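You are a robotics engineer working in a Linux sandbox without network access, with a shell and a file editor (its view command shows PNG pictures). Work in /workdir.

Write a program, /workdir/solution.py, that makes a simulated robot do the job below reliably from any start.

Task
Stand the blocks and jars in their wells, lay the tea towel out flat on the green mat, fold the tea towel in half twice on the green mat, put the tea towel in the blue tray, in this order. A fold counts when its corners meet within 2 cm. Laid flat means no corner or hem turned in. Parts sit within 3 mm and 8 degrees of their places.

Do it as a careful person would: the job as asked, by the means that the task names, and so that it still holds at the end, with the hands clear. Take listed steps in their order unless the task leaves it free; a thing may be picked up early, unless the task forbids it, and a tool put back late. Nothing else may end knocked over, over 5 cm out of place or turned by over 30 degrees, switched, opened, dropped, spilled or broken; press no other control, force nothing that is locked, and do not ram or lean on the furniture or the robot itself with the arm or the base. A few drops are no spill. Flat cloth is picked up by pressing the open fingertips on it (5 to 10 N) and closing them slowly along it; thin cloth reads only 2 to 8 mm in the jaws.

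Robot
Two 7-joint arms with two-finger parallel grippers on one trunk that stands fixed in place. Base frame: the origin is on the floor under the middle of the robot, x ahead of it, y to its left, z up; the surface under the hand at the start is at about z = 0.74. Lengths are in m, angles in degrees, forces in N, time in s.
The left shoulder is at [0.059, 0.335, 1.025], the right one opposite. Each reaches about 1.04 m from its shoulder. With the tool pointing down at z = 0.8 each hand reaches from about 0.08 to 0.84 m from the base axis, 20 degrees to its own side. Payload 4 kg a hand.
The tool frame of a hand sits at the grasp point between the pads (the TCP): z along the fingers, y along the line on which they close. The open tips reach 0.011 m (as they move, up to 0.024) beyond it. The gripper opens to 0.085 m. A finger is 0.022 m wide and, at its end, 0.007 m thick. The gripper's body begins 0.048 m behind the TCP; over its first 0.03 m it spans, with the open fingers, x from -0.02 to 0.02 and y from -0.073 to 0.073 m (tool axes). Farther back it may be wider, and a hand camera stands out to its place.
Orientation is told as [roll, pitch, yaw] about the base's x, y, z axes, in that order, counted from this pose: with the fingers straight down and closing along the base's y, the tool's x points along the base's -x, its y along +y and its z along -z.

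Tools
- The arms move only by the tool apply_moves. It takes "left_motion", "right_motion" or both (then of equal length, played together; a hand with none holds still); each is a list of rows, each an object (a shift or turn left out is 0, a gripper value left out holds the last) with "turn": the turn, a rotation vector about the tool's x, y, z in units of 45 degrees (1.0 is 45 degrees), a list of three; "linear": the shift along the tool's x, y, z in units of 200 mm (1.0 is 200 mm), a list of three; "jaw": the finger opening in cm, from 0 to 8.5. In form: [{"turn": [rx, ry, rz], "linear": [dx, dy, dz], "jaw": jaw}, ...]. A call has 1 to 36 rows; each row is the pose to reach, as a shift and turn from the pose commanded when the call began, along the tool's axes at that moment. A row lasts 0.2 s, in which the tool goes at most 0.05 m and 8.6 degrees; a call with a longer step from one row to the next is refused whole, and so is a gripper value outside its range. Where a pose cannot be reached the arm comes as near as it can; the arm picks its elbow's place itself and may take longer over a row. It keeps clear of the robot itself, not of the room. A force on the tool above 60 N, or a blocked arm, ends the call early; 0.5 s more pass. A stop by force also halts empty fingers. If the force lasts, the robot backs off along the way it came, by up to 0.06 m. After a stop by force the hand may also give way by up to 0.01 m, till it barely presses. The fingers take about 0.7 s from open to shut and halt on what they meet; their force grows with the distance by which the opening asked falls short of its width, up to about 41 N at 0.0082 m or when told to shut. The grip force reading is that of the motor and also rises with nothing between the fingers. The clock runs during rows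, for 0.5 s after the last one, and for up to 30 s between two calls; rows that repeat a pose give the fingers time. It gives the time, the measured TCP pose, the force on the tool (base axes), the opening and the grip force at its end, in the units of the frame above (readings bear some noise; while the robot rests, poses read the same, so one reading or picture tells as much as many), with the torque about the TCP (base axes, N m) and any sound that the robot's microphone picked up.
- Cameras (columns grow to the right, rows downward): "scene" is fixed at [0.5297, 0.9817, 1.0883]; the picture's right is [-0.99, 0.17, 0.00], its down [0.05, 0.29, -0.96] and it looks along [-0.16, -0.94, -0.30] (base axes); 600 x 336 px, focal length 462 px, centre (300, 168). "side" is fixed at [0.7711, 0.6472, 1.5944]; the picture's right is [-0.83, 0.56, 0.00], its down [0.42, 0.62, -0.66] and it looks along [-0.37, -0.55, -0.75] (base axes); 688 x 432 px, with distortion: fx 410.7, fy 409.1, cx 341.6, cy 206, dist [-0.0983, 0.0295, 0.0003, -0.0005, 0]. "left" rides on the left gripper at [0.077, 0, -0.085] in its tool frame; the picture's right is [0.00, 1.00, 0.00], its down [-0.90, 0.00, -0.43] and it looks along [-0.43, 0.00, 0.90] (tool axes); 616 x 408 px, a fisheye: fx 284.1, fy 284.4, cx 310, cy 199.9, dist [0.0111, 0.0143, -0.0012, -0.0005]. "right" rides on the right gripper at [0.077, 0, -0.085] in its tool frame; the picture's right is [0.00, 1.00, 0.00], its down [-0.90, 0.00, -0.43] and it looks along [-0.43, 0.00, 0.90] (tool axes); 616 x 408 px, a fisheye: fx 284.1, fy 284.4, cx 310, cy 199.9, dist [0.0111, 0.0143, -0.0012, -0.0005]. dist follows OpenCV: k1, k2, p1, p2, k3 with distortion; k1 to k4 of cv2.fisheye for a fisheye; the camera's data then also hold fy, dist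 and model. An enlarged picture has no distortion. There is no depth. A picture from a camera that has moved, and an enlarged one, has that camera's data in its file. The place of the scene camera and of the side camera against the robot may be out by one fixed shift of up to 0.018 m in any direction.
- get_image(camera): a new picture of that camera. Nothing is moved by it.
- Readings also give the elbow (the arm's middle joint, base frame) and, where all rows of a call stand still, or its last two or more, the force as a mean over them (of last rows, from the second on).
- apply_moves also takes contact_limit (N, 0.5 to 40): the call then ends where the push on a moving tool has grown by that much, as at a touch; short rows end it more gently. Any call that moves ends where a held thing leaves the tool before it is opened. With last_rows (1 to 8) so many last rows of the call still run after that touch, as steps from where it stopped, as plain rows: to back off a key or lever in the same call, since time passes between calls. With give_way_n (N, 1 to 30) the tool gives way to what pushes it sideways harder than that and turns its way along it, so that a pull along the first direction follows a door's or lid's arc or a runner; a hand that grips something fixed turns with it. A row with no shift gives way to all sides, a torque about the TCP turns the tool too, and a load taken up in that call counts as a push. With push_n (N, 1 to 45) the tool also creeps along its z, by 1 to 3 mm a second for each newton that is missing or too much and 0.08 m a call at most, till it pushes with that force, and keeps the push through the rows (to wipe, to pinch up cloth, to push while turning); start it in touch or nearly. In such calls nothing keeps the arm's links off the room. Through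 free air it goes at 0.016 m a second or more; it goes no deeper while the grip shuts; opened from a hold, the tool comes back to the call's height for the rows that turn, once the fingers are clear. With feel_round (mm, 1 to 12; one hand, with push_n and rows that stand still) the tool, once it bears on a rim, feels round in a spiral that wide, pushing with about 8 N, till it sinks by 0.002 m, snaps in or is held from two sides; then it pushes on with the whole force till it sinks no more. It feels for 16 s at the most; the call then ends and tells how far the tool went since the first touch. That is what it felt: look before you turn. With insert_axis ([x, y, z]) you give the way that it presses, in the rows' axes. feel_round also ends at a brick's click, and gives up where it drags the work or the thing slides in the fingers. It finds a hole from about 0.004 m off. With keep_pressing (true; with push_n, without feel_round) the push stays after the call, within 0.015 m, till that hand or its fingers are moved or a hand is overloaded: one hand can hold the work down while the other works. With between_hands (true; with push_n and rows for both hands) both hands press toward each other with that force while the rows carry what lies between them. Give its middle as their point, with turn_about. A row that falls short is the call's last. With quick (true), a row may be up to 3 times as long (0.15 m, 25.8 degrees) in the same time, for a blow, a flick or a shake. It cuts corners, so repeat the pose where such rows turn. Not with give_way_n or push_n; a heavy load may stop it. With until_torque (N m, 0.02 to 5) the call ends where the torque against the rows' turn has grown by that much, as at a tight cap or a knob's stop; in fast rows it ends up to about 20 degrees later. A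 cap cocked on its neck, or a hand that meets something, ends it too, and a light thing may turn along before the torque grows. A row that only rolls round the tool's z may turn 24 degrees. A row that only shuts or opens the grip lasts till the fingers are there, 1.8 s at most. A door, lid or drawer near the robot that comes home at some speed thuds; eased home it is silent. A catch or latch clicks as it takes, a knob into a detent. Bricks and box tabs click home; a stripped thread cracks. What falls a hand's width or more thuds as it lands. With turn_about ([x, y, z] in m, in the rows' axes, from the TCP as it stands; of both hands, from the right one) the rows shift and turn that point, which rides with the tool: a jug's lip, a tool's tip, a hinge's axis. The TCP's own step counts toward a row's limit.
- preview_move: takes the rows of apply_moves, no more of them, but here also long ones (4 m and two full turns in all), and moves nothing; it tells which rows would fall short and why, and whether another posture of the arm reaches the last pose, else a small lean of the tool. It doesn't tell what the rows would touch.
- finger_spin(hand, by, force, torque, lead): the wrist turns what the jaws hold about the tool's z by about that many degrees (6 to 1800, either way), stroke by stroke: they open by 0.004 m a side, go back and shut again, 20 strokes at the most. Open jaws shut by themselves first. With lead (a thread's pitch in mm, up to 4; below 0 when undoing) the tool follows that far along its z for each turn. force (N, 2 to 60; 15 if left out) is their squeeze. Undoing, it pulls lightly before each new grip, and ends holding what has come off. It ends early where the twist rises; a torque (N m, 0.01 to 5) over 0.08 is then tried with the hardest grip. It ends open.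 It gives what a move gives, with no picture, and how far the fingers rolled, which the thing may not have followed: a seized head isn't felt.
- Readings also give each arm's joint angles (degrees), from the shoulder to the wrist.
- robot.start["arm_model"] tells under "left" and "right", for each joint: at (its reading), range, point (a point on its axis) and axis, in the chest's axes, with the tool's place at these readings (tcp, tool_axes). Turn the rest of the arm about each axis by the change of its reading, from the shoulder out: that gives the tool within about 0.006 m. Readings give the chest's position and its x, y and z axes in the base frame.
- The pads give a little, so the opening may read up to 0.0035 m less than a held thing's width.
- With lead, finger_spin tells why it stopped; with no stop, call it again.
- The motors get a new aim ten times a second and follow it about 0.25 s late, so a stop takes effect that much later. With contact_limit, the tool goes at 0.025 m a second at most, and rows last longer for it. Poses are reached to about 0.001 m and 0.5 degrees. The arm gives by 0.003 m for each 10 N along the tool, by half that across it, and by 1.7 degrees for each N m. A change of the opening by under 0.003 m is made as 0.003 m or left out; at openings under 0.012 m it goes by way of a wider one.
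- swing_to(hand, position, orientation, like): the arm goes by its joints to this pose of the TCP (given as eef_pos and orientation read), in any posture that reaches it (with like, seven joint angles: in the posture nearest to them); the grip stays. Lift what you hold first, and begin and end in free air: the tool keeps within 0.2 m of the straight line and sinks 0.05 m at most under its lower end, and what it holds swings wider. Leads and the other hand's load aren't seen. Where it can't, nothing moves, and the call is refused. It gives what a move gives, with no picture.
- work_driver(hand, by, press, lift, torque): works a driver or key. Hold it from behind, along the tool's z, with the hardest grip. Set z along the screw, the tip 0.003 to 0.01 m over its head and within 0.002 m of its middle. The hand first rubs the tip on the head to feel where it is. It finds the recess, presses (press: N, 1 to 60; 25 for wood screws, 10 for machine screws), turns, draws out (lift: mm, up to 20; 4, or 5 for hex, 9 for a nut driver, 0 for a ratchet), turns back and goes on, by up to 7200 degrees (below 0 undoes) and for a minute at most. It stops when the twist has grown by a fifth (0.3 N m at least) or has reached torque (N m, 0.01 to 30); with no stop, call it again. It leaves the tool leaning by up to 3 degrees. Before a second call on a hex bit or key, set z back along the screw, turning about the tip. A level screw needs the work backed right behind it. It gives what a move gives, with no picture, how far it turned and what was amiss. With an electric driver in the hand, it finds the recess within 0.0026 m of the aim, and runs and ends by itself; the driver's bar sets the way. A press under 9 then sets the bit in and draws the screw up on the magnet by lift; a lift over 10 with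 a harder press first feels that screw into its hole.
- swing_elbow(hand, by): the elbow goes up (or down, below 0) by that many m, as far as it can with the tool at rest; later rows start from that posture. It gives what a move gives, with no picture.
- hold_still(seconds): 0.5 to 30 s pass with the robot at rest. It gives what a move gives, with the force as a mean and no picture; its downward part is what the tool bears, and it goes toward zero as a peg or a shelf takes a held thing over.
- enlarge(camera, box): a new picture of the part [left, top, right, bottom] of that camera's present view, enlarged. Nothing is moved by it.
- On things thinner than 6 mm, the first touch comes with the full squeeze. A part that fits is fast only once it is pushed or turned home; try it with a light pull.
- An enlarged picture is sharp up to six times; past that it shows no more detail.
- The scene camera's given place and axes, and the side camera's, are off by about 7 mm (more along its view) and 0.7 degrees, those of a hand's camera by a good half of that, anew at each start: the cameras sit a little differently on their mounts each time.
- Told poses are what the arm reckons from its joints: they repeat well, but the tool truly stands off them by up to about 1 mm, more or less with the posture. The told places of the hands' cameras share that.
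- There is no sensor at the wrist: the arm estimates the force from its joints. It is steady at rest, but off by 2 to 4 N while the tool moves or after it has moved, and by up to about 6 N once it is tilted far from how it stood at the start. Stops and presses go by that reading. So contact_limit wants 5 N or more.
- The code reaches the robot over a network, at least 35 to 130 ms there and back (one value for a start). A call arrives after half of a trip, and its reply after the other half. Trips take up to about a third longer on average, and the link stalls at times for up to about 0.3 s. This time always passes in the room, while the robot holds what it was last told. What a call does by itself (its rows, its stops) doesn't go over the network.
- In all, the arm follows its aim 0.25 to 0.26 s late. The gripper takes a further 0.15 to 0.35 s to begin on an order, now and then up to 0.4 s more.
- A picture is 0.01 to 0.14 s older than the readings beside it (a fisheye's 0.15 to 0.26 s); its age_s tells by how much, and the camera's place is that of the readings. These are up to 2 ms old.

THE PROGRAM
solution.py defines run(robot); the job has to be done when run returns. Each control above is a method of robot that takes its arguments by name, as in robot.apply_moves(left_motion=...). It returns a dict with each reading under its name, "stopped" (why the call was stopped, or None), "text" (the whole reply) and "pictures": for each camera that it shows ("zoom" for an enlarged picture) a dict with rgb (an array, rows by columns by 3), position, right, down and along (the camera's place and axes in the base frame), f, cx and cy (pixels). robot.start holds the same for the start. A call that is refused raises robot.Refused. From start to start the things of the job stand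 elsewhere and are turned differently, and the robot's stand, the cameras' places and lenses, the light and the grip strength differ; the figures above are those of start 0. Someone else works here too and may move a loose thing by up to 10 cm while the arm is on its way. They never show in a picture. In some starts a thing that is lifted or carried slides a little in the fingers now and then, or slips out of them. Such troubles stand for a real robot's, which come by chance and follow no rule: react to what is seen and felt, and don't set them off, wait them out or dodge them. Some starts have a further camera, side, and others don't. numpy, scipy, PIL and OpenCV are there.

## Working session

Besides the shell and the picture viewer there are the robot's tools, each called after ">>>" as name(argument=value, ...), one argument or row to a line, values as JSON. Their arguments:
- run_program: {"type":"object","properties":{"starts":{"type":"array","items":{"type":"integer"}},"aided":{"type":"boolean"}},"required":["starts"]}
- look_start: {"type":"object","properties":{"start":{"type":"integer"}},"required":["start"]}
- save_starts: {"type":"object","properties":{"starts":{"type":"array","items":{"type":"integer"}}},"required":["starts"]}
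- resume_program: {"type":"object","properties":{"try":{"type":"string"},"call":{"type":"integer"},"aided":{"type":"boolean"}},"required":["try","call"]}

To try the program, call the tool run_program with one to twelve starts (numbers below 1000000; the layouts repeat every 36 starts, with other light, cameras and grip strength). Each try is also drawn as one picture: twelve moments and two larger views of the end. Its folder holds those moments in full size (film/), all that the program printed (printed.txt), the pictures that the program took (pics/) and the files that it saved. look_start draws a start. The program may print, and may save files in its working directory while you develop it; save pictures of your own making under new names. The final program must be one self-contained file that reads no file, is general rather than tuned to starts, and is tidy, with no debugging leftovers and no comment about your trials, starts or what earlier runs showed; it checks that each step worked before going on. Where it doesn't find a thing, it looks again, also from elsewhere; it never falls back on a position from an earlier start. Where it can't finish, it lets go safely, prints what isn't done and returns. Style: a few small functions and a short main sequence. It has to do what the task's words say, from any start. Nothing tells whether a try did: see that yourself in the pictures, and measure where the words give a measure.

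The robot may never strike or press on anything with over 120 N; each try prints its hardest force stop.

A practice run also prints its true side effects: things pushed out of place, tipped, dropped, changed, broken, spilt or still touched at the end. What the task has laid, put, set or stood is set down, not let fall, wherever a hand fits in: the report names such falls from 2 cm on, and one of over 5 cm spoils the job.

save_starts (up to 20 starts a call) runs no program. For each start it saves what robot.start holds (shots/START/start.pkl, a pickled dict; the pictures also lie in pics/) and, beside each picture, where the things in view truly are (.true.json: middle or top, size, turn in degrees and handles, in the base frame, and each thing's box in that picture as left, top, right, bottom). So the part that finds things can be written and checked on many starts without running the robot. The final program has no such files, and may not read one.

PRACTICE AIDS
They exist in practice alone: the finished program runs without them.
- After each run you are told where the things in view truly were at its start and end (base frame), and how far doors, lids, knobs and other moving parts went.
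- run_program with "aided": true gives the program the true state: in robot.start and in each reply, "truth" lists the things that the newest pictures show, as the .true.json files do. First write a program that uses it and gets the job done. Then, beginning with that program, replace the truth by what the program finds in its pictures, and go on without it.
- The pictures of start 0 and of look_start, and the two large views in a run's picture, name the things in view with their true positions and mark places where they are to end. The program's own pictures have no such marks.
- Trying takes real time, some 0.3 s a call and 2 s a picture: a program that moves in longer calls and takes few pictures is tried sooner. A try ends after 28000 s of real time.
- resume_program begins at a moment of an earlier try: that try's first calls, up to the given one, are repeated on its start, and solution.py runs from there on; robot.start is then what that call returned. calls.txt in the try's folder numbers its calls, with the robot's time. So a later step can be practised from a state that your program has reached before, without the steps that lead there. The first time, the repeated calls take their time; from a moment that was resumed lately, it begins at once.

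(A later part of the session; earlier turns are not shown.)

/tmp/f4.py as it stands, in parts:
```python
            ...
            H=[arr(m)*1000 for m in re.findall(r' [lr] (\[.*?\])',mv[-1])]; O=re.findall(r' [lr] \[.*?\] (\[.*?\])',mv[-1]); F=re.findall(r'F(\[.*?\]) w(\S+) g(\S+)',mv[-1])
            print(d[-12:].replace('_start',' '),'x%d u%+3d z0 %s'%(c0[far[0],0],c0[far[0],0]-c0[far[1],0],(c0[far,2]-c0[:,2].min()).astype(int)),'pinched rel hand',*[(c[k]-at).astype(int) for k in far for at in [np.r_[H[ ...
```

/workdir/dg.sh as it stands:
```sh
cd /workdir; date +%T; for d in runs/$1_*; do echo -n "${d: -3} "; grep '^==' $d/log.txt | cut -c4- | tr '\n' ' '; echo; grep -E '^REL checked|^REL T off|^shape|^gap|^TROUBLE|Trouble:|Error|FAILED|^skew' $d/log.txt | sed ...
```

>>> run_program(
  starts=[253,261,263,264,269,271,274,275,279,280,282,248],
  aided=true,
)

```text
start 253: the program ran to its end; ended at 406 s after 209 calls; force stops 0; side effects: none; picture: runs/085_start253/film.png
truly, at the start (base frame, m): round printing block middle [0.368, 0.435, 0.769], turned -90.0 degrees; square printing block middle [0.224, 0.579, 0.764], turned 111.0 degrees; oblong printing block middle [0.315, 0.454, 0.769], turned -106.0 degrees; three-sided printing block middle [0.251, 0.422, 0.769], turned 173.0 degrees; six-sided printing block middle [0.335, 0.606, 0.764], turned -56.0 degrees; ink jar middle [0.349, 0.543, 0.77], turned -133.0 degrees; ink jar middle [0.272, 0.51, 0.77], turned 5.0 degrees; tea towel middle [0.428, 0.127, 0.759], its own corners [[0.486, -0.002, 0.741], [0.491, 0.15, 0.742], [0.338, 0.188, 0.741], [0.368, 0.06, 0.745]], 25% lying open; green mat top [0.403, 0.12, 0.74], turned -90.0 degrees; linen tray top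 [0.331, -0.222, 0.744], turned -93.0 degrees; printing block holder middle [0.498, 0.495, 0.758], turned -90.0 degrees; printing set board middle [0.413, 0.495, 0.748], turned -90.0 degrees; blue tray middle [0.331, -0.222, 0.755], turned -93.0 degrees
truly, at the end (base frame, m): round printing block middle [0.368, 0.435, 0.769], turned -90.0 degrees; square printing block middle [0.224, 0.579, 0.764], turned 111.0 degrees; oblong printing block middle [0.315, 0.454, 0.769], turned -106.0 degrees; three-sided printing block middle [0.251, 0.422, 0.769], turned 173.0 degrees; six-sided printing block middle [0.335, 0.606, 0.764], turned -56.0 degrees; ink jar middle [0.349, 0.543, 0.77], turned -133.0 degrees; ink jar middle [0.272, 0.51, 0.77], turned 5.0 degrees; tea towel middle [0.345, -0.234, 0.749], its own corners [[0.269, -0.138, 0.755], [0.271, -0.123, 0.746], [0.272, -0.127, 0.746], [0.279, -0.12, 0.746]], 25% lying open; green mat top [0.403, 0.12, 0.74], turned -90.0 degrees; linen tray top [0.335, -0.238, 0.744], turned -91.0 degrees; printing block holder middle [0.498, 0.495, 0.758], turned -90.0 degrees; printing set board middle [0.413, 0.495, 0.748], turned -90.0 degrees; blue tray middle [0.335, -0.238, 0.755], turned -91.0 degrees

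start 261: the program ran to its end; ended at 439 s after 236 calls; force stops 0; side effects: none; picture: runs/085_start261/film.png
truly, at the start (base frame, m): round printing block middle [0.367, 0.415, 0.769], turned -134.0 degrees; square printing block middle [0.257, 0.543, 0.769], turned 34.0 degrees; oblong printing block middle [0.373, 0.495, 0.769], turned -82.0 degrees; three-sided printing block middle [0.246, 0.429, 0.769], turned -151.0 degrees; six-sided printing block middle [0.368, 0.584, 0.769], turned -163.0 degrees; ink jar middle [0.318, 0.495, 0.77], turned -90.0 degrees; ink jar middle [0.309, 0.589, 0.77], turned -3.0 degrees; tea towel middle [0.448, 0.142, 0.758], its own corners [[0.452, -0.008, 0.741], [0.509, 0.158, 0.741], [0.403, 0.249, 0.741], [0.387, 0.127, 0.743]], 27% lying open; green mat top [0.403, 0.12, 0.74], turned -90.0 degrees; linen tray top [0.344, -0.227, 0.744], turned -91.0 degrees; printing block holder middle [0.498, 0.495, 0.758], turned -90.0 degrees; printing set board middle [0.413, 0.495, 0.748], turned -90.0 degrees; blue tray middle [0.344, -0.227, 0.755], turned -91.0 degrees
truly, at the end (base frame, m): round printing block middle [0.367, 0.415, 0.769], turned -134.0 degrees; square printing block middle [0.257, 0.543, 0.769], turned 34.0 degrees; oblong printing block middle [0.373, 0.495, 0.769], turned -82.0 degrees; three-sided printing block middle [0.246, 0.429, 0.769], turned -151.0 degrees; six-sided printing block middle [0.368, 0.584, 0.769], turned -163.0 degrees; ink jar middle [0.318, 0.495, 0.77], turned -90.0 degrees; ink jar middle [0.309, 0.589, 0.77], turned -3.0 degrees; tea towel middle [0.345, -0.192, 0.752], its own corners [[0.293, -0.121, 0.756], [0.284, -0.121, 0.763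], [0.36, -0.042, 0.753], [0.367, -0.053, 0.741]], 29% lying open; green mat top [0.403, 0.12, 0.74], turned -90.0 degrees; linen tray top [0.344, -0.227, 0.744], turned -91.0 degrees; printing block holder middle [0.498, 0.495, 0.758], turned -90.0 degrees; printing set board middle [0.413, 0.495, 0.748], turned -90.0 degrees; blue tray middle [0.344, -0.227, 0.755], turned -91.0 degrees; purple t-shirt middle [0.41, -0.78, 0.762], its own corners (two of the hem, then the upper outer ends) [[0.359, -0.803, 0.743], [0.414, -0.774, 0.742], [0.442, -0.842, 0.741], [0.366, -0.665, 0.741]], the middle of its top edge [0.455, -0.745, 0.742], 22% lying open

start 263: the program ran to its end; ended at 482 s after 238 calls; force stops 0; side effects: none; picture: runs/085_start263/film.png
truly, at the start (base frame, m): round printing block middle [0.468, 0.435, 0.769], turned -90.0 degrees; square printing block middle [0.411, 0.552, 0.769], turned 0.0 degrees; oblong printing block middle [0.473, 0.495, 0.769], turned -82.0 degrees; three-sided printing block middle [0.387, 0.416, 0.769], turned 93.0 degrees; six-sided printing block middle [0.489, 0.603, 0.765], turned -3.0 degrees; ink jar middle [0.414, 0.476, 0.77], turned 127.0 degrees; ink jar middle [0.344, 0.523, 0.77], turned -127.0 degrees; tea towel middle [0.51, 0.169, 0.765], its own corners [[0.526, 0.034, 0.741], [0.572, 0.17, 0.741], [0.445, 0.268, 0.741], [0.469, 0.128, 0.741]], 20% lying open; linen tray top [0.44, -0.298, 0.744], turned -85.0 degrees; printing set board middle [0.513, 0.495, 0.748], turned -90.0 degrees; printing block holder middle [0.598, 0.495, 0.758], turned -90.0 degrees; blue tray middle [0.44, -0.298, 0.755], turned -85.0 degrees
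truly, at the end (base frame, m): round printing block middle [0.468, 0.435, 0.769], turned -90.0 degrees; square printing block middle [0.411, 0.552, 0.769], turned 0.0 degrees; oblong printing block middle [0.473, 0.495, 0.769], turned -82.0 degrees; three-sided printing block middle [0.387, 0.416, 0.769], turned 93.0 degrees; six-sided printing block middle [0.489, 0.603, 0.765], turned -3.0 degrees; ink jar middle [0.414, 0.476, 0.77], turned 127.0 degrees; ink jar middle [0.344, 0.523, 0.77], turned -127.0 degrees; tea towel middle [0.497, 0.122, 0.741], its own corners [[0.343, -0.108, 0.741], [0.354, 0.301, 0.756], [0.649, 0.292, 0.754], [0.66, -0.095, 0.741]], 93% lying open; green mat top [0.503, 0.12, 0.74], turned -90.0 degrees; linen tray top [0.44, -0.298, 0.744], turned -85.0 degrees; printing set board middle [0.513, 0.495, 0.748], turned -90.0 degrees; blue tray middle [0.44, -0.298, 0.755], turned -85.0 degrees; printing block holder middle [0.598, 0.495, 0.758], turned -90.0 degrees; purple t-shirt middle [0.51, -0.78, 0.762], its own corners (two of the hem, then the upper outer ends) [[0.46, -0.803, 0.743], [0.514, -0.774, 0.742], [0.543, -0.842, 0.741], [0.466, -0.665, 0.741]], the middle of its top edge [0.556, -0.745, 0.742], 22% lying open

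start 264: the program ran to its end; ended at 366 s after 193 calls; force stops 0; side effects: none; picture: runs/085_start264/film.png
truly, at the start (base frame, m): round printing block middle [0.418, 0.435, 0.769], turned -90.0 degrees; square printing block middle [0.274, 0.587, 0.764], turned 61.0 degrees; oblong printing block middle [0.437, 0.497, 0.769], turned -61.0 degrees; three-sided printing block middle [0.324, 0.418, 0.769], turned 106.0 degrees; six-sided printing block middle [0.405, 0.603, 0.765], turned 132.0 degrees; ink jar middle [0.368, 0.495, 0.77], turned -90.0 degrees; ink jar middle [0.315, 0.495, 0.77], turned -90.0 degrees; tea towel middle [0.504, 0.149, 0.762], its own corners [[0.54, 0.007, 0.741], [0.554, 0.171, 0.741], [0.4, 0.222, 0.741], [0.529, 0.178, 0.821]], 21% lying open; green mat top [0.453, 0.12, 0.74], turned -90.0 degrees; linen tray top [0.382, -0.324, 0.744], turned -91.0 degrees; printing set board middle [0.463, 0.495, 0.748], turned -90.0 degrees; printing block holder middle [0.548, 0.495, 0.758], turned -90.0 degrees; blue tray middle [0.382, -0.324, 0.755], turned -91.0 degrees
truly, at the end (base frame, m): round printing block middle [0.418, 0.435, 0.769], turned -90.0 degrees; square printing block middle [0.274, 0.587, 0.764], turned 61.0 degrees; oblong printing block middle [0.437, 0.497, 0.769], turned -61.0 degrees; three-sided printing block middle [0.324, 0.418, 0.769], turned 106.0 degrees; six-sided printing block middle [0.405, 0.603, 0.765], turned 132.0 degrees; ink jar middle [0.368, 0.495, 0.77], turned -90.0 degrees; ink jar middle [0.315, 0.495, 0.77], turned -90.0 degrees; tea towel middle [0.389, -0.327, 0.748], its own corners [[0.323, -0.22, 0.755], [0.316, -0.22, 0.747], [0.321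, -0.21, 0.747], [0.33, -0.207, 0.745]], 26% lying open; green mat top [0.453, 0.12, 0.74], turned -90.0 degrees; linen tray top [0.382, -0.325, 0.744], turned -91.0 degrees; printing set board middle [0.463, 0.495, 0.748], turned -90.0 degrees; printing block holder middle [0.548, 0.495, 0.758], turned -90.0 degrees; blue tray middle [0.382, -0.325, 0.755], turned -91.0 degrees

start 269: the program ran to its end; ended at 546 s after 263 calls; force stops 1, the hardest at 60 N; side effects: tea towel is still touched; picture: runs/085_start269/film.png
truly, at the start (base frame, m): round printing block middle [0.368, 0.435, 0.769], turned -90.0 degrees; square printing block middle [0.281, 0.608, 0.764], turned -23.0 degrees; oblong printing block middle [0.373, 0.495, 0.769], turned -82.0 degrees; three-sided printing block middle [0.282, 0.441, 0.769], turned -40.0 degrees; six-sided printing block middle [0.309, 0.545, 0.769], turned 17.0 degrees; ink jar middle [0.318, 0.495, 0.77], turned -90.0 degrees; ink jar middle [0.265, 0.495, 0.77], turned -90.0 degrees; tea towel middle [0.387, 0.172, 0.761], its own corners [[0.442, 0.038, 0.741], [0.441, 0.197, 0.741], [0.3, 0.243, 0.741], [0.38, 0.101, 0.799]], 22% lying open; green mat top [0.403, 0.12, 0.74], turned -90.0 degrees; linen tray top [0.354, -0.228, 0.744], turned -90.0 degrees; printing block holder middle [0.498, 0.495, 0.758], turned -90.0 degrees; printing set board middle [0.413, 0.495, 0.748], turned -90.0 degrees; blue tray middle [0.354, -0.228, 0.755], turned -90.0 degrees
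truly, at the end (base frame, m): round printing block middle [0.368, 0.435, 0.769], turned -90.0 degrees; square printing block middle [0.281, 0.608, 0.764], turned -23.0 degrees; oblong printing block middle [0.373, 0.495, 0.769], turned -82.0 degrees; three-sided printing block middle [0.282, 0.441, 0.769], turned -40.0 degrees; six-sided printing block middle [0.309, 0.545, 0.769], turned 17.0 degrees; ink jar middle [0.318, 0.495, 0.77], turned -90.0 degrees; ink jar middle [0.265, 0.495, 0.77], turned -90.0 degrees; tea towel middle [0.377, 0.159, 0.743], its own corners [[0.263, -0.082, 0.745], [0.207, 0.348, 0.742], [0.478, 0.399, 0.746], [0.57, -0.029, 0.749]], 93% lying open; green mat top [0.403, 0.12, 0.74], turned -90.0 degrees; linen tray top [0.354, -0.228, 0.744], turned -90.0 degrees; blue tray middle [0.354, -0.228, 0.755], turned -90.0 degrees; printing set board middle [0.413, 0.495, 0.748], turned -90.0 degrees; printing block holder middle [0.498, 0.495, 0.758], turned -90.0 degrees
Trying again: the arm did not arrive (fell short).

start 271: the program ran to its end; ended at 734 s after 367 calls; force stops 0; side effects: none; picture: runs/085_start271/film.png
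truly, at the start (base frame, m): round printing block middle [0.488, 0.386, 0.769], turned -3.0 degrees; square printing block middle [0.39, 0.5, 0.769], turned 48.0 degrees; oblong printing block middle [0.473, 0.445, 0.769], turned -82.0 degrees; three-sided printing block middle [0.346, 0.377, 0.769], turned -146.0 degrees; six-sided printing block middle [0.463, 0.507, 0.769], turned -78.0 degrees; ink jar middle [0.401, 0.378, 0.77], turned 86.0 degrees; ink jar middle [0.365, 0.445, 0.77], turned -90.0 degrees; tea towel middle [0.578, 0.092, 0.759], its own corners [[0.598, -0.037, 0.741], [0.636, 0.117, 0.741], [0.501, 0.18, 0.741], [0.587, 0.007, 0.765]], 23% lying open; green mat top [0.503, 0.07, 0.74], turned -90.0 degrees; linen tray top [0.434, -0.306, 0.744], turned -92.0 degrees; printing set board middle [0.513, 0.445, 0.748], turned -90.0 degrees; printing block holder middle [0.598, 0.445, 0.758], turned -90.0 degrees
truly, at the end (base frame, m): round printing block middle [0.488, 0.386, 0.769], turned -3.0 degrees; square printing block middle [0.39, 0.5, 0.769], turned 48.0 degrees; oblong printing block middle [0.473, 0.445, 0.769], turned -82.0 degrees; three-sided printing block middle [0.346, 0.377, 0.769], turned -146.0 degrees; six-sided printing block middle [0.463, 0.507, 0.769], turned -78.0 degrees; ink jar middle [0.401, 0.378, 0.77], turned 86.0 degrees; ink jar middle [0.365, 0.445, 0.77], turned -90.0 degrees; tea towel middle [0.441, -0.309, 0.749], its own corners [[0.37, -0.201, 0.755], [0.362, -0.204, 0.759], [0.362, -0.203, 0.748], [0.365, -0.203, 0.746]], 25% lying open; green mat top [0.503, 0.07, 0.74], turned -90.0 degrees; linen tray top [0.434, -0.309, 0.744], turned -91.0 degrees; printing set board middle [0.513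, 0.445, 0.748], turned -90.0 degrees; printing block holder middle [0.598, 0.445, 0.758], turned -90.0 degrees; blue tray middle [0.434, -0.309, 0.755], turned -91.0 degrees

start 274: the program ran to its end; ended at 413 s after 193 calls; force stops 0; side effects: none; picture: runs/085_start274/film.png
truly, at the start (base frame, m): round printing block middle [0.568, 0.335, 0.769], turned -90.0 degrees; square printing block middle [0.516, 0.38, 0.769], turned -60.0 degrees; oblong printing block middle [0.573, 0.395, 0.769], turned -82.0 degrees; three-sided printing block middle [0.449, 0.316, 0.769], turned 36.0 degrees; six-sided printing block middle [0.584, 0.504, 0.765], turned -136.0 degrees; ink jar middle [0.572, 0.436, 0.77], turned 118.0 degrees; ink jar middle [0.465, 0.395, 0.77], turned -90.0 degrees; tea towel middle [0.67, 0.123, 0.76], its own corners [[0.652, -0.009, 0.741], [0.728, 0.104, 0.742], [0.623, 0.228, 0.741], [0.599, 0.097, 0.741]], 24% lying open; green mat top [0.603, 0.02, 0.74], turned -90.0 degrees; linen tray top [0.535, -0.434, 0.744], turned -86.0 degrees; printing set board middle [0.613, 0.395, 0.748], turned -90.0 degrees; printing block holder middle [0.698, 0.395, 0.758], turned -90.0 degrees
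truly, at the end (base frame, m): round printing block middle [0.568, 0.335, 0.769], turned -90.0 degrees; square printing block middle [0.516, 0.38, 0.769], turned -60.0 degrees; oblong printing block middle [0.573, 0.395, 0.769], turned -82.0 degrees; three-sided printing block middle [0.449, 0.316, 0.769], turned 36.0 degrees; six-sided printing block middle [0.584, 0.504, 0.765], turned -136.0 degrees; ink jar middle [0.572, 0.436, 0.77], turned 118.0 degrees; ink jar middle [0.465, 0.395, 0.77], turned -90.0 degrees; tea towel middle [0.556, -0.447, 0.749], its own corners [[0.478, -0.345, 0.754], [0.471, -0.348, 0.756], [0.472, -0.347, 0.749], [0.476, -0.344, 0.745]], 25% lying open; green mat top [0.603, 0.02, 0.74], turned -90.0 degrees; linen tray top [0.535, -0.434, 0.744], turned -86.0 degrees; blue tray middle [0.535, -0.434, 0.755], turned -86.0 degrees; printing set board middle [0.613, 0.395, 0.748], turned -90.0 degrees; printing block holder middle [0.698, 0.395, 0.758], turned -90.0 degrees

start 275: the program ran to its end; ended at 523 s after 249 calls; force stops 0; side effects: none; picture: runs/085_start275/film.png
truly, at the start (base frame, m): round printing block middle [0.368, 0.435, 0.769], turned -90.0 degrees; square printing block middle [0.276, 0.58, 0.769], turned 23.0 degrees; oblong printing block middle [0.373, 0.495, 0.769], turned -82.0 degrees; three-sided printing block middle [0.233, 0.419, 0.768], turned -23.0 degrees; six-sided printing block middle [0.386, 0.545, 0.769], turned -14.0 degrees; ink jar middle [0.311, 0.517, 0.77], turned -2.0 degrees; ink jar middle [0.265, 0.495, 0.77], turned -90.0 degrees; tea towel middle [0.428, 0.126, 0.759], its own corners [[0.47, -0.011, 0.741], [0.478, 0.138, 0.741], [0.351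, 0.213, 0.741], [0.388, 0.072, 0.741]], 23% lying open; green mat top [0.403, 0.12, 0.74], turned -90.0 degrees; linen tray top [0.34, -0.299, 0.744], turned -87.0 degrees; printing block holder middle [0.498, 0.495, 0.758], turned -90.0 degrees; printing set board middle [0.413, 0.495, 0.748], turned -90.0 degrees
truly, at the end (base frame, m): round printing block middle [0.368, 0.435, 0.769], turned -90.0 degrees; square printing block middle [0.276, 0.58, 0.769], turned 23.0 degrees; oblong printing block middle [0.373, 0.495, 0.769], turned -82.0 degrees; three-sided printing block middle [0.233, 0.419, 0.768], turned -23.0 degrees; six-sided printing block middle [0.386, 0.545, 0.769], turned -14.0 degrees; ink jar middle [0.311, 0.517, 0.77], turned -2.0 degrees; ink jar middle [0.265, 0.495, 0.77], turned -90.0 degrees; tea towel middle [0.343, 0.117, 0.744], its own corners [[0.467, -0.119, 0.741], [0.473, 0.32, 0.741], [0.263, 0.321, 0.746], [0.259, -0.084, 0.749]], 78% lying open; green mat top [0.403, 0.12, 0.74], turned -90.0 degrees; linen tray top [0.34, -0.299, 0.744], turned -87.0 degrees; printing block holder middle [0.498, 0.495, 0.758], turned -90.0 degrees; printing set board middle [0.413, 0.495, 0.748], turned -90.0 degrees; blue tray middle [0.34, -0.299, 0.755], turned -87.0 degrees; purple t-shirt middle [0.41, -0.78, 0.762], its own corners (two of the hem, then the upper outer ends) [[0.36, -0.803, 0.743], [0.414, -0.774, 0.742], [0.443, -0.842, 0.741], [0.366, -0.665, 0.741]], the middle of its top edge [0.456, -0.745, 0.742], 22% lying open

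start 279: the program ran to its end; ended at 406 s after 218 calls; force stops 0; side effects: none; picture: runs/085_start279/film.png
truly, at the start (base frame, m): round printing block middle [0.406, 0.449, 0.769], turned -77.0 degrees; square printing block middle [0.357, 0.58, 0.769], turned -54.0 degrees; oblong printing block middle [0.423, 0.495, 0.769], turned -82.0 degrees; three-sided printing block middle [0.334, 0.443, 0.769], turned 160.0 degrees; six-sided printing block middle [0.423, 0.579, 0.769], turned 79.0 degrees; ink jar middle [0.368, 0.495, 0.77], turned -90.0 degrees; ink jar middle [0.299, 0.51, 0.77], turned -29.0 degrees; tea towel middle [0.512, 0.172, 0.759], its own corners [[0.504, 0.032, 0.741], [0.576, 0.154, 0.742], [0.461, 0.269, 0.741], [0.418, 0.153, 0.741]], 27% lying open; green mat top [0.453, 0.12, 0.74], turned -90.0 degrees; linen tray top [0.389, -0.283, 0.744], turned -84.0 degrees; printing set board middle [0.463, 0.495, 0.748], turned -90.0 degrees; printing block holder middle [0.548, 0.495, 0.758], turned -90.0 degrees; blue tray middle [0.389, -0.283, 0.755], turned -84.0 degrees
truly, at the end (base frame, m): round printing block middle [0.406, 0.449, 0.769], turned -77.0 degrees; square printing block middle [0.357, 0.58, 0.769], turned -54.0 degrees; oblong printing block middle [0.423, 0.495, 0.769], turned -82.0 degrees; three-sided printing block middle [0.334, 0.443, 0.769], turned 160.0 degrees; six-sided printing block middle [0.423, 0.579, 0.769], turned 79.0 degrees; ink jar middle [0.368, 0.495, 0.77], turned -90.0 degrees; ink jar middle [0.299, 0.51, 0.77], turned -29.0 degrees; tea towel middle [0.399, -0.277, 0.749], its own corners [[0.314, -0.191, 0.752], [0.309, -0.176, 0.748], [0.311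, -0.175, 0.746], [0.322, -0.17, 0.745]], 26% lying open; green mat top [0.453, 0.12, 0.74], turned -90.0 degrees; linen tray top [0.389, -0.283, 0.744], turned -84.0 degrees; printing set board middle [0.463, 0.495, 0.748], turned -90.0 degrees; printing block holder middle [0.548, 0.495, 0.758], turned -90.0 degrees; blue tray middle [0.389, -0.283, 0.755], turned -84.0 degrees

start 280: the program ran to its end; ended at 776 s after 369 calls; force stops 0; side effects: none; picture: runs/085_start280/film.png
truly, at the start (base frame, m): round printing block middle [0.418, 0.485, 0.769], turned -90.0 degrees; square printing block middle [0.301, 0.609, 0.769], turned 155.0 degrees; oblong printing block middle [0.431, 0.548, 0.769], turned 89.0 degrees; three-sided printing block middle [0.321, 0.466, 0.769], turned 91.0 degrees; six-sided printing block middle [0.408, 0.629, 0.769], turned -175.0 degrees; ink jar middle [0.353, 0.602, 0.77], turned 68.0 degrees; ink jar middle [0.291, 0.552, 0.77], turned 122.0 degrees; tea towel middle [0.419, 0.153, 0.76], its own corners [[0.466, 0.029, 0.741], [0.491, 0.159, 0.742], [0.324, 0.23, 0.741], [0.374, 0.06, 0.741]], 23% lying open; green mat top [0.453, 0.17, 0.74], turned -90.0 degrees; linen tray top [0.397, -0.277, 0.744], turned -93.0 degrees; printing set board middle [0.463, 0.545, 0.748], turned -90.0 degrees; printing block holder middle [0.548, 0.545, 0.758], turned -90.0 degrees; blue tray middle [0.397, -0.277, 0.755], turned -93.0 degrees
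truly, at the end (base frame, m): round printing block middle [0.418, 0.485, 0.769], turned -90.0 degrees; square printing block middle [0.301, 0.609, 0.769], turned 155.0 degrees; oblong printing block middle [0.431, 0.548, 0.769], turned 89.0 degrees; three-sided printing block middle [0.321, 0.466, 0.769], turned 91.0 degrees; six-sided printing block middle [0.408, 0.629, 0.769], turned -175.0 degrees; ink jar middle [0.353, 0.602, 0.77], turned 68.0 degrees; ink jar middle [0.291, 0.552, 0.77], turned 122.0 degrees; tea towel middle [0.439, 0.182, 0.742], its own corners [[0.279, -0.046, 0.743], [0.297, 0.396, 0.741], [0.598, 0.404, 0.742], [0.591, -0.046, 0.747]], 99% lying open; green mat top [0.453, 0.17, 0.74], turned -90.0 degrees; linen tray top [0.397, -0.277, 0.744], turned -93.0 degrees; printing set board middle [0.463, 0.545, 0.748], turned -90.0 degrees; printing block holder middle [0.548, 0.545, 0.758], turned -90.0 degrees; blue tray middle [0.397, -0.277, 0.755], turned -93.0 degrees; purple t-shirt middle [0.46, -0.73, 0.762], its own corners (two of the hem, then the upper outer ends) [[0.409, -0.753, 0.743], [0.464, -0.724, 0.742], [0.492, -0.792, 0.741], [0.416, -0.615, 0.741]], the middle of its top edge [0.505, -0.695, 0.742], 22% lying open
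Trying again: the right hand has no cloth.
Trying again: the arm did not arrive (stopped in row 3 (left hand): the held thing left the tool; the commanded pose is now the measured one).

start 282: the program ran to its end; ended at 559 s after 260 calls; force stops 0; side effects: none; picture: runs/085_start282/film.png
truly, at the start (base frame, m): round printing block middle [0.418, 0.385, 0.769], turned -90.0 degrees; square printing block middle [0.357, 0.517, 0.769], turned 141.0 degrees; oblong printing block middle [0.423, 0.445, 0.769], turned -82.0 degrees; three-sided printing block middle [0.355, 0.38, 0.769], turned -73.0 degrees; six-sided printing block middle [0.432, 0.531, 0.769], turned -44.0 degrees; ink jar middle [0.368, 0.445, 0.77], turned -90.0 degrees; ink jar middle [0.295, 0.468, 0.77], turned -106.0 degrees; tea towel middle [0.406, 0.059, 0.763], its own corners [[0.438, -0.072, 0.741], [0.463, 0.083, 0.741], [0.325, 0.146, 0.741], [0.418, -0.031, 0.755]], 22% lying open; green mat top [0.453, 0.07, 0.74], turned -90.0 degrees; linen tray top [0.387, -0.308, 0.744], turned -92.0 degrees; printing set board middle [0.463, 0.445, 0.748], turned -90.0 degrees; printing block holder middle [0.548, 0.445, 0.758], turned -90.0 degrees; blue tray middle [0.387, -0.308, 0.755], turned -92.0 degrees
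truly, at the end (base frame, m): round printing block middle [0.418, 0.385, 0.769], turned -90.0 degrees; square printing block middle [0.357, 0.517, 0.769], turned 141.0 degrees; oblong printing block middle [0.423, 0.445, 0.769], turned -82.0 degrees; three-sided printing block middle [0.355, 0.38, 0.769], turned -73.0 degrees; six-sided printing block middle [0.432, 0.531, 0.769], turned -44.0 degrees; ink jar middle [0.368, 0.445, 0.77], turned -90.0 degrees; ink jar middle [0.295, 0.468, 0.77], turned -106.0 degrees; tea towel middle [0.397, 0.075, 0.743], its own corners [[0.538, -0.158, 0.741], [0.543, 0.299, 0.745], [0.313, 0.29, 0.743], [0.317, -0.124, 0.743]], 84% lying open; green mat top [0.453, 0.07, 0.74], turned -90.0 degrees; linen tray top [0.387, -0.308, 0.744], turned -92.0 degrees; printing set board middle [0.463, 0.445, 0.748], turned -90.0 degrees; blue tray middle [0.387, -0.308, 0.755], turned -92.0 degrees; printing block holder middle [0.548, 0.445, 0.758], turned -90.0 degrees
Trying again: the left hand has no cloth.

start 248: the program ran to its end; ended at 444 s after 227 calls; force stops 0; side effects: none; picture: runs/085_start248/film.png
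truly, at the start (base frame, m): round printing block middle [0.468, 0.435, 0.769], turned -90.0 degrees; square printing block middle [0.341, 0.568, 0.769], turned 105.0 degrees; oblong printing block middle [0.42, 0.576, 0.769], turned -180.0 degrees; three-sided printing block middle [0.405, 0.429, 0.769], turned -29.0 degrees; six-sided printing block middle [0.463, 0.557, 0.769], turned -78.0 degrees; ink jar middle [0.45, 0.495, 0.77], turned 154.0 degrees; ink jar middle [0.316, 0.496, 0.752], turned 93.0 degrees; tea towel middle [0.513, 0.132, 0.759], its own corners [[0.535, -0.007, 0.741], [0.578, 0.121, 0.741], [0.445, 0.214, 0.741], [0.431, 0.088, 0.743]], 27% lying open; green mat top [0.503, 0.12, 0.74], turned -90.0 degrees; linen tray top [0.439, -0.227, 0.744], turned -87.0 degrees; printing set board middle [0.513, 0.495, 0.748], turned -90.0 degrees; printing block holder middle [0.598, 0.495, 0.758], turned -90.0 degrees; blue tray middle [0.439, -0.227, 0.755], turned -87.0 degrees
truly, at the end (base frame, m): round printing block middle [0.468, 0.435, 0.769], turned -90.0 degrees; square printing block middle [0.341, 0.568, 0.769], turned 105.0 degrees; oblong printing block middle [0.42, 0.576, 0.769], turned -180.0 degrees; three-sided printing block middle [0.405, 0.429, 0.769], turned -28.0 degrees; six-sided printing block middle [0.463, 0.557, 0.769], turned -78.0 degrees; ink jar middle [0.45, 0.495, 0.77], turned 154.0 degrees; ink jar middle [0.316, 0.496, 0.752], turned 93.0 degrees; tea towel middle [0.449, -0.231, 0.748], its own corners [[0.37, -0.129, 0.755], [0.361, -0.136, 0.749], [0.362, -0.133, 0.748], [0.375, -0.124, 0.75]], 26% lying open; green mat top [0.503, 0.12, 0.74], turned -90.0 degrees; linen tray top [0.439,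 -0.227, 0.744], turned -87.0 degrees; printing set board middle [0.513, 0.495, 0.748], turned -90.0 degrees; printing block holder middle [0.598, 0.495, 0.758], turned -90.0 degrees; blue tray middle [0.439, -0.227, 0.755], turned -87.0 degrees
```

```bash
cd /workdir && bash dg.sh 085 | grep -v '^   *$' | cut -c1-200; grep '^chew' runs/085_*/log.txt | cut -c15-; python3 /tmp/f4.py 085 | sed -e 's/pinched rel hand//' -e 's/ z .*|/ |/'
```

```text
09:44:41
248 PARTS pull slide slide relay slide FLAT FOLD1 FOLD2 DONE 
   checked [[160 -2 0] [156 0 7] [-160 4 6] [-155 -2 3]] at [493 174] spread 320 shape [7.2 12] [1 3 5 4] 1 skew -0.1
   checked [[6 2 10] [-4 0 4] [-2 4 4] [0 -6 1]] at [334 180] spread 13 shape [11.9 6.8] [3 10 6 7] 1 gap [4 13.3]
   T off [[3 2 14] [-6 -6 8] [-5 -2 7] [8 6 9]] at [367 -130] spread 18 shape [15.9 2.3] [11 17 11 2] 1 gap [4.5 9.9]
 [0.0, 0.0]  [0.0, 0.0] 
253 PARTS pull relay slide FLAT FOLD1 FOLD2 DONE 
   checked [[158 -2 0] [157 2 3] [-160 0 1] [-156 2 0]] at [422 178] spread 318 shape [6.4 10] [1 2 5 8] 1 skew 0.3
   checked [[9 6 6] [-2 3 4] [-5 -5 1] [-1 -3 0]] at [264 179] spread 18 shape [8.5 10.4] [8 9 7 7] 1 gap [4.2 10.6]
   T off [[-4 -11 14] [-2 4 5] [-1 0 5] [6 7 5]] at [273 -127] spread 22 shape [10.9 3.4] [3 8 8 11] 1 gap [15.7 3.1]
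 [1.0, 0.0]  [-1.0, 0.0] 
261 PARTS pull slide slide slide FLAT FOLD1 FOLD2 
   checked [[159 -2 0] [154 2 0] [-162 2 5] [-152 -2 2]] at [428 172] spread 321 shape [6.3 12.2] [1 3 7 4] 1 skew 0.2
   checked [[6 0 9] [-2 4 17] [-7 0 3] [3 -4 0]] at [272 175] spread 19 shape [11 9] [6 10 8 2] 1 gap [4.4 12.4]
   T off [[-33 -37 15] [-42 -37 22] [34 42 12] [41 31 0]] at [326 -84] spread 110
   TROUBLE the towel does not lie folded in the tray
   <run_path>.Trouble: the towel does not lie folded in the tray
 [-1.0, -0.0]  [-1.0, -1.0] 
263 PARTS pull relay miss turn lay relay wipe slide wipe slide slide 
   TROUBLE the towel does not lie flat
   <run_path>.Trouble: the towel does not lie flat
264 PARTS pull slide slide FLAT FOLD1 FOLD2 DONE 
   checked [[162 -4 0] [154 2 5] [-162 2 2] [-154 0 0]] at [476 96] spread 324 shape [9.1 13.7] [3 5 7 6] 1 skew 0.3
   checked [[4 0 12] [-7 2 3] [-3 0 2] [5 -2 0]] at [315 98] spread 14 shape [12.7 9.1] [5 11 7 4] 1 gap [4.1 9.4]
   T off [[0 -6 14] [-6 -6 6] [-2 4 6] [8 7 4]] at [322 -214] spread 19 shape [11.3 6.1] [3 20 8 8] 1 gap [12 6.2]
 [1.0, 0.0]  [1.0, 0.0] 
269 PARTS pull pull pull lay relay lay relay wipe slide 
   TROUBLE the arm did not arrive (fell short)
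   TROUBLE the arm did not arrive (fell short)
   <run_path>.Trouble: the arm did not arrive (fell short)
271 PARTS pull pull slide slide turn relay slide slide turn relay slide FLAT FOLD1 FOLD2 DONE 
   checked [[158 -2 1] [158 0 3] [-159 4 3] [-157 -2 1]] at [492 96] spread 317 shape [7.4 11] [1 2 6 7] 1 skew -0.4
   checked [[5 4 9] [-1 3 11] [-3 -1 4] [-2 -6 1]] at [330 99] spread 15 shape [8.4 11.2] [6 8 6 5] 1 gap [4.9 9.9]
   T off [[5 2 14] [-3 -1 18] [-3 0 7] [0 0 5]] at [365 -203] spread 13 shape [10.7 5] [4 11 7 8] 1 gap [1.9 9.6]
 [0.0, -1.0]  [0.0, 0.0] 
274 PARTS pull lay lay FLAT FOLD1 FOLD2 DONE 
   checked [[160 -1 0] [154 1 3] [-160 1 4] [-155 0 0]] at [593 94] spread 320 shape [4.8 12.2] [5 2 4 10] 1 skew -0.2
   checked [[4 1 9] [-4 0 11] [-2 0 4] [2 -2 0]] at [434 97] spread 12 shape [12 7.1] [7 12 6 5] 1 gap [2.1 10.4]
   T off [[4 1 13] [-3 -2 15] [-2 -1 8] [2 2 4]] at [474 -346] spread 13 shape [15.7 4.6] [7 5 21 7] 1 gap [1.8 10]
 [3.0, 0.0]  [2.0, 2.0] 
275 PARTS pull slide slide relay slide slide miss turn relay miss turn 
   TROUBLE the towel does not lie flat
   <run_path>.Trouble: the towel does not lie flat
279 PARTS pull slide slide slide FLAT FOLD1 FOLD2 DONE 
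   checked [[158 0 0] [152 4 6] [-165 7 1] [-144 -11 0]] at [480 119] spread 323 shape [9.1 12.9] [2 2 6 5] 1 skew -0.1
   checked [[2 4 9] [-10 7 2] [-8 2 0] [14 -14 0]] at [320 120] spread 32 shape [12.4 9.1] [6 10 7 5] 1 gap [4.4 10.2]
   T off [[0 -13 11] [-5 2 7] [-3 3 5] [8 8 4]] at [314 -178] spread 24 shape [10.6 6.4] [8 2 11 7] 1 gap [15.6 3.6]
 [0.0, -1.0]  [-1.0, -1.0] 
280 PARTS mishap pull pull pull mishap pull pull slide turn relay slide 
   TROUBLE the right hand has no cloth
   TROUBLE the arm did not arrive (stopped in row 3 (left hand): the held thing left the tool; the commanded pose is now th
   TROUBLE the towel does not lie flat
   <run_path>.Trouble: the towel does not lie flat
282 PARTS mishap pull relay slide slide miss turn wipe relay slide turn 
   TROUBLE the left hand has no cloth
   TROUBLE the towel does not lie flat
   <run_path>.Trouble: the towel does not lie flat
253/log.txt:chew ['left', 'right'] [7.4, 10.1] [10.9, 6.6]
253/log.txt:chew ['left'] [10.9] [3.9]
261/log.txt:chew ['left', 'right'] [11.2, 10.9] [3.7, 9.6]
261/log.txt:chew ['right'] [9.6] [12.7]
261/log.txt:chew ['right'] [12.7] [12.7]
261/log.txt:chew ['right'] [12.7] [12.4]
271/log.txt:chew ['left'] [9.9] [8.1]
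271/log.txt:chew ['left'] [8.1] [4.4]
271/log.txt:chew ['right'] [10.9] [6.5]
279/log.txt:chew ['right'] [13.3] [12.1]
279/log.txt:chew ['right'] [12.1] [12.4]
085 248 x653 u +4 z0 [0 7]  [ 2 11  0] [ 2 -4 20] | l 0/77 w4.9 r 0/77 w4.6
085 253 x580 u +1 z0 [0 3]  [ 0 12  8] [ 0 -1 22] | l 0/77 w3.5 r 0/77 w6.6
085 261 x587 u +5 z0 [0 0]  [  2 209   2] [  3 205   2] | l 0/77 w3.7 r 0/77 w12.7
085 264 x638 u +8 z0 [0 5]  [-2 10  0] [ 0 13 33] | l 0/77 w3.2 r 0/77 w4.4
085 271 x650 u +0 z0 [0 2]  [ 0 15  0] [ 0 12  4] | l 0/77 w4.4 r 0/77 w6.5
085 274 x753 u +6 z0 [0 3]  [-1 14  1] [-1 10  8] | l 0/77 w4.0 r 0/77 w5.2
085 279 x638 u +6 z0 [0 6]  [-1 12  5] [ 0 11 33] | l 0/77 w3.2 r 0/77 w6.0
```

```bash
cd /workdir; tail -32 runs/085_start269/log.txt | cut -c1-330; grep -E '^(SEE|TOWEL|==|shear)' runs/085_start279/log.txt | head -24 | cut -c1-170
```

```text
SEE 248 area 0.97 tips [0.97, 0.99, 1.15, 1.15] motifs 15 hems [(27, 428), (6, 449)] 
TOWEL [[286 -88 748] [284 339 741] [585 352 741] [593 -96 748]] 0.94 0.757 | 01 427 23 448 12 301 30 307
== slide
# 249 swing_to 2s 525.4 l [0.3004 0.3024 0.9002] [0.0 -2.8 -175.3] F[-0.6 0.7 0.8] w0.0852 g0 e[0.11 0.33 1.44]  
# 250 mv 1s 526.9 l [0.3001 0.3023 0.8239] [-0.1 -3.2 -174.9] F[-0.9 -1.2 0.9] w0.0403 g0 e[0.2 0.32 1.42]  
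# 251 swing_to 5s 531.0 r [0.2967 -0.0474 0.8991] [0.0 -0.3 177.6] F[0.0 -1.4 0.7] w0.0396 g0 e[0.16 -0.23 1.42]  
# 252 mv 1s 532.0 r [0.297 -0.0475 0.8242] [0.1 0.2 177.0] F[-0.4 0.1 0.6] w0.0401 g0 e[0.19 -0.18 1.4]  
# 253 mv 3s 533.1 l [0.3008 0.3019 0.7736] [-0.1 -3.1 -175.4] F[0.1 1.5 0.6] w0.0403 g0 e[0.26 0.31 1.39] | r [0.2972 -0.0474 0.7734] [0.1 0.2 177.5] F[0.4 -0.6 0.2] w0.0401 g0 e[0.22 -0.15 1.37]  
# 254 mv 4s 534.1 l [0.3011 0.302 0.7645] [0.0 -3.0 -175.4] F[-1.4 0.5 1.7] w0.0403 g0 e[0.28 0.31 1.39] | r [0.2962 -0.0473 0.7643] [-0.3 -0.1 177.5] F[0.7 0.9 1.9] w0.0401 g0 e[0.23 -0.15 1.36]  
# 255 mv 13s 537.8 l [0.2247 0.3488 0.7645] [1.4 -12.1 176.3] F[0.7 0.3 2.5] w0.0403 g0 e[0.28 0.4 1.38] | r [0.2701 -0.0328 0.7642] [-0.3 0.0 177.5] F[0.8 1.1 2.5] w0.0401 g1 e[0.21 -0.13 1.37] stopped in row 13 (left hand): the force on the tool passed its limit  ['left hand out of reach, approached as far as the arm can: row 
# 256 mv 3s 538.8 l [0.2244 0.3488 0.7645] [1.2 -12.0 176.4] F[-0.9 0.5 3.3] w0.0403 g0 e[0.28 0.4 1.38] | r [0.2704 -0.0331 0.7842] [-0.4 0.0 177.5] F[0.8 -0.4 -1.6] w0.0401 g0 e[0.2 -0.15 1.38]  ['left hand out of reach, approached as far as the arm can: row 1 (row 1: joint 4 at its end (1 is at the shoulder); short by 0.02 m 
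# 257 mv 3s 539.7 l [0.2244 0.3488 0.7645] [1.2 -12.0 176.4] F[-0.9 0.6 3.3] w0.0403 g0 e[0.28 0.4 1.38] | r [0.2695 -0.0326 0.7973] [-0.4 0.0 177.5] F[1.7 -0.8 0.3] w0.0401 g0 e[0.19 -0.16 1.39]  ['left hand out of reach, approached as far as the arm can: row 1 (row 1: joint 4 at its end (1 is at the shoulder); short by 0.02 m 
TROUBLE the arm did not arrive (fell short)
# 258 mv 4s 541.1 l [0.2248 0.3491 0.7652] [0.8 -12.0 176.6] F[-1.0 0.8 4.1] w0.0355 g0 e[0.28 0.39 1.38]  
# 259 mv 2s 542.0 l [0.2248 0.3491 0.7652] [0.8 -12.0 176.6] F[-0.9 0.7 4.1] w0.0355 g0 e[0.28 0.39 1.38]  ['left hand out of reach, approached as far as the arm can: row 1 (row 1: joint 4 at its end (1 is at the shoulder); short by 0.045 m and 1.0 degrees)']
# 260 mv 3s 543.0 l [0.2248 0.3491 0.7652] [0.8 -12.0 176.6] F[-0.8 0.8 4.0] w0.0355 g0 e[0.28 0.39 1.38]  ['left hand out of reach, approached as far as the arm can: row 1 (row 1: joint 4 at its end (1 is at the shoulder); short by 0.045 m and 1.0 degrees)']
TROUBLE the arm did not arrive (fell short)
# 261 mv 4s 544.2 l [0.2248 0.3491 0.7652] [0.8 -12.0 176.6] F[-0.9 0.7 4.1] w0.0355 g0 e[0.28 0.39 1.38]  
# 262 mv 3s 545.2 l [0.2248 0.3491 0.7652] [0.8 -12.0 176.6] F[-0.8 0.8 4.1] w0.0355 g1 e[0.28 0.39 1.38]  ['left hand out of reach, approached as far as the arm can: row 1 (row 1: joint 4 at its end (1 is at the shoulder); short by 0.045 m and 1.0 degrees)']
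# 263 mv 3s 546.2 l [0.2248 0.3491 0.7652] [0.8 -12.0 176.6] F[-1.0 0.8 4.0] w0.0355 g1 e[0.28 0.39 1.38]  ['left hand out of reach, approached as far as the arm can: row 1 (row 1: joint 4 at its end (1 is at the shoulder); short by 0.045 m and 1.0 degrees)']
.arms, hand)
    ~~~~^^^^^^^^^^^^^^^^^
  File "solution.py", line 492, in park
    arms.travel(hand, PARKED[hand])
    ~~~~~~~~~~~^^^^^^^^^^^^^^^^^^^^
  File "solution.py", line 241, in travel
    self.go({hand: reachable(hand, replace(here, pos=at(here.pos, FREE_Z)))})
    ~~~~~~~^^^^^^^^^^^^^^^^^^^^^^^^^^^^^^^^^^^^^^^^^^^^^^^^^^^^^^^^^^^^^^^^^^
  File "solution.py", line 223, in go
    raise Trouble(f"the arm did not arrive ({stopped})")
<run_path>.Trouble: the arm did not arrive (fell short)

== PARTS
SEE 33 area 0.28 tips [1.0, 0.52, -1.05, 0.03] motifs 5 hems [] 
TOWEL [[504 32 741] [576 154 742] [461 269 741] [418 153 741]] 0.27 0.813 | 01 141 23 123 12 162 30 148
SEE 45 area 0.27 tips [0.44, -0.5, 0.43] motifs 4 hems [] cut
TOWEL [[482 -73 1002] [457 13 743] [464 189 741] [491 -117 769]] 0.19 1.03 | 01 274 23 308 12 176 30 237
SEE 62 area 0.61 tips [0.0, -0.36, 0.0, -0.52, 1.15, -0.07, 0.0, -1.23] motifs 8 hems [] cut
TOWEL [[327 -106 741] [554 218 751] [292 334 741] [480 58 741]] 0.55 0.765 | 01 395 23 333 12 286 30 224
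SEE 80 area 0.98 tips [1.02, 1.15, 1.12, 0.16] motifs 15 hems [(12, 438), (11, 448)] 
TOWEL [[633 -116 741] [639 332 743] [333 344 741] [340 -82 762]] 0.97 0.762 | 01 448 23 426 12 306 30 295
== pull
SEE 94 area 1.00 tips [1.15, 1.15, 1.13, -0.16] motifs 15 hems [(10, 458), (8, 449)] 
TOWEL [[612 -111 741] [610 337 744] [297 347 742] [312 -95 752]] 0.99 0.752 | 01 448 23 442 12 313 30 300
== slide
SEE 108 area 1.00 tips [1.15, 1.15, 1.13, -0.32] motifs 15 hems [(10, 454), (8, 452)] 
TOWEL [[613 -110 741] [613 342 742] [297 347 742] [315 -92 752]] 1.0 0.752 | 01 452 23 439 12 316 30 298
== slide
SEE 122 area 1.01 tips [1.15, 1.15, 1.12, -0.37] motifs 15 hems [(10, 458), (7, 453)] 
TOWEL [[603 -115 742] [611 338 742] [295 349 741] [304 -92 751]] 1.0 0.751 | 01 453 23 441 12 316 30 300
== slide
shear -9.24
== FLAT
SEE 146 area 0.53 tips [0.5, 1.15, 1.15, 0.5] motifs 9 hems [] 
TOWEL [[638 119 741] [632 123 747] [315 126 742] [336 108 741]] 0.51 0.753 | 01 9 23 27 12 317 30 302
== FOLD1
```

```bash
cd /workdir && for s in 263 275 282 280; do echo "--- $s"; grep -E '^(SEE|==|shear)' runs/085_start$s/log.txt | sed -e 's/SEE //' -e 's/motifs/m/' -e 's/, /,/g' | awk '/^==/{print p" "$0; next} /^shear/{print; next} {p=$0}' | cut -c1-150; done
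```

```text
--- 263
 == PARTS
81 area 0.93 tips [1.15,0.5,0.21,1.15] m 15 hems [(40,416),(31,435)]  == pull
102 area 0.92 tips [1.15,0.5,0.51,1.15] m 15 hems [(39,415),(42,418)]  == relay
111 area 0.92 tips [1.15,0.5,0.52,1.15] m 15 hems [(40,415),(46,413)]  == miss
133 area 0.76 tips [0.45,0.56,0.42,1.15] m 8 hems []  == turn
154 area 0.89 tips [1.15,-0.03,0.69,1.15] m 13 hems [(61,385),(44,419)]  == lay
175 area 0.89 tips [1.15,-0.1,0.71,1.15] m 13 hems [(64,384),(44,421)]  == relay
184 area 0.93 tips [1.15,1.0,0.98,1.15] m 12 hems [(39,421),(43,420)]  == wipe
198 area 0.94 tips [1.15,0.94,0.91,1.15] m 15 hems [(31,421),(29,425)]  == slide
207 area 0.93 tips [1.15,0.43,0.94,1.15] m 15 hems [(29,426),(29,422)]  == wipe
221 area 0.92 tips [1.15,0.36,1.0,1.15] m 15 hems [(29,426),(30,418)]  == slide
235 area 0.93 tips [1.15,0.2,1.0,1.15] m 15 hems [(28,426),(30,419)]  == slide
--- 275
 == PARTS
82 area 0.98 tips [1.15,1.15,1.14,0.05,0.78] m 15 hems [(3,443),(17,428)]  == pull
96 area 1.00 tips [1.15,1.15,1.12,0.09,0.52] m 15 hems [(2,452),(23,429)]  == slide
110 area 1.00 tips [1.15,1.15,1.12,-0.04] m 15 hems [(2,455),(22,429)]  == slide
131 area 0.99 tips [1.14,1.12,0.78,-0.34] m 15 hems [(10,437),(22,434)]  == relay
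145 area 1.00 tips [1.0,1.15,0.52,-0.42] m 15 hems [(16,445),(22,451)]  == slide
159 area 1.01 tips [1.15,1.15,0.13,-0.16] m 15 hems [(14,453),(19,440)]  == slide
170 area 1.00 tips [1.15,1.15,-0.13,-0.19,0.65] m 15 hems [(13,453),(23,434)]  == miss
192 area 0.83 tips [1.15,1.15,-0.08] m 13 hems [(8,452),(67,391)]  == turn
213 area 0.97 tips [0.32,1.15,1.13,1.1] m 15 hems [(32,416),(2,453)]  == relay
224 area 0.98 tips [1.15,1.15,1.08,1.1] m 15 hems [(13,433),(2,452)]  == miss
246 area 0.78 tips [0.08,0.72,1.13,0.81] m 11 hems [(71,390),(11,441)]  == turn
--- 282
 == PARTS
65 area 0.31 tips [0.01,-0.44,0.0,-0.2,0.03,1.14] m 3 hems []  == mishap
113 area 0.98 tips [1.09,1.12,1.05] m 15 hems [(39,433),(10,448)]  == pull
133 area 1.00 tips [-0.08,0.7,1.15,1.15] m 15 hems [(23,447),(7,453)]  == relay
147 area 1.01 tips [-0.43,1.15,1.15,1.14] m 15 hems [(21,454),(7,452)]  == slide
161 area 1.01 tips [-0.39,1.1,1.15,1.15] m 15 hems [(22,455),(6,452)]  == slide
172 area 1.01 tips [-0.07,1.08,1.15,1.15] m 15 hems [(21,456),(7,454)]  == miss
192 area 0.85 tips [0.31,-0.22,1.15,-0.01] m 10 hems [(54,416),(20,454)]  == turn
203 area 0.85 tips [0.3,-0.16,1.15,1.12] m 10 hems [(55,416),(4,458)]  == wipe
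223 area 1.01 tips [1.15,1.15,1.15,1.05] m 15 hems [(8,452),(3,452)]  == relay
237 area 1.01 tips [1.15,1.15,1.15,1.11] m 15 hems [(6,457),(2,454)]  == slide
shear 2.5038
257 area 0.86 tips [0.16,0.64,1.15,1.15] m 11 hems [(58,430),(7,456)]  == turn
--- 280
 == PARTS
60 area 0.23 tips [1.0,-0.29,-0.03,-0.09,0.11,0.77] m 2 hems []  == mishap
109 area 0.59 tips [0.47,0.68,0.44,0.29] m 9 hems []  == pull
142 area 0.53 tips [-0.46,0.64,0.84,1.15] m 5 hems []  == pull
190 area 0.96 tips [1.15,0.47,1.12,1.15] m 15 hems [(33,443),(13,446)]  == pull
210 area 0.53 tips [0.42,0.91,-0.53,0.98,0.24,1.15] m 7 hems []  == mishap
249 area 0.58 tips [0.0,-0.11,1.15,0.01] m 7 hems []  == pull
297 area 1.00 tips [-0.07,1.15,1.15,1.15] m 15 hems [(9,449),(9,456)]  == pull
311 area 1.01 tips [1.12,1.15,1.13,1.15] m 15 hems [(1,457),(9,454)]  == slide
shear 7.2952
332 area 0.81 tips [1.15,1.15,0.46] m 10 hems [(11,453),(62,395)]  == turn
352 area 1.00 tips [1.06,0.39,1.15,1.15] m 15 hems [(25,434),(3,450)]  == relay
366 area 1.01 tips [1.15,1.15,1.15,-0.22] m 15 hems [(20,455),(3,453)]  == slide
```

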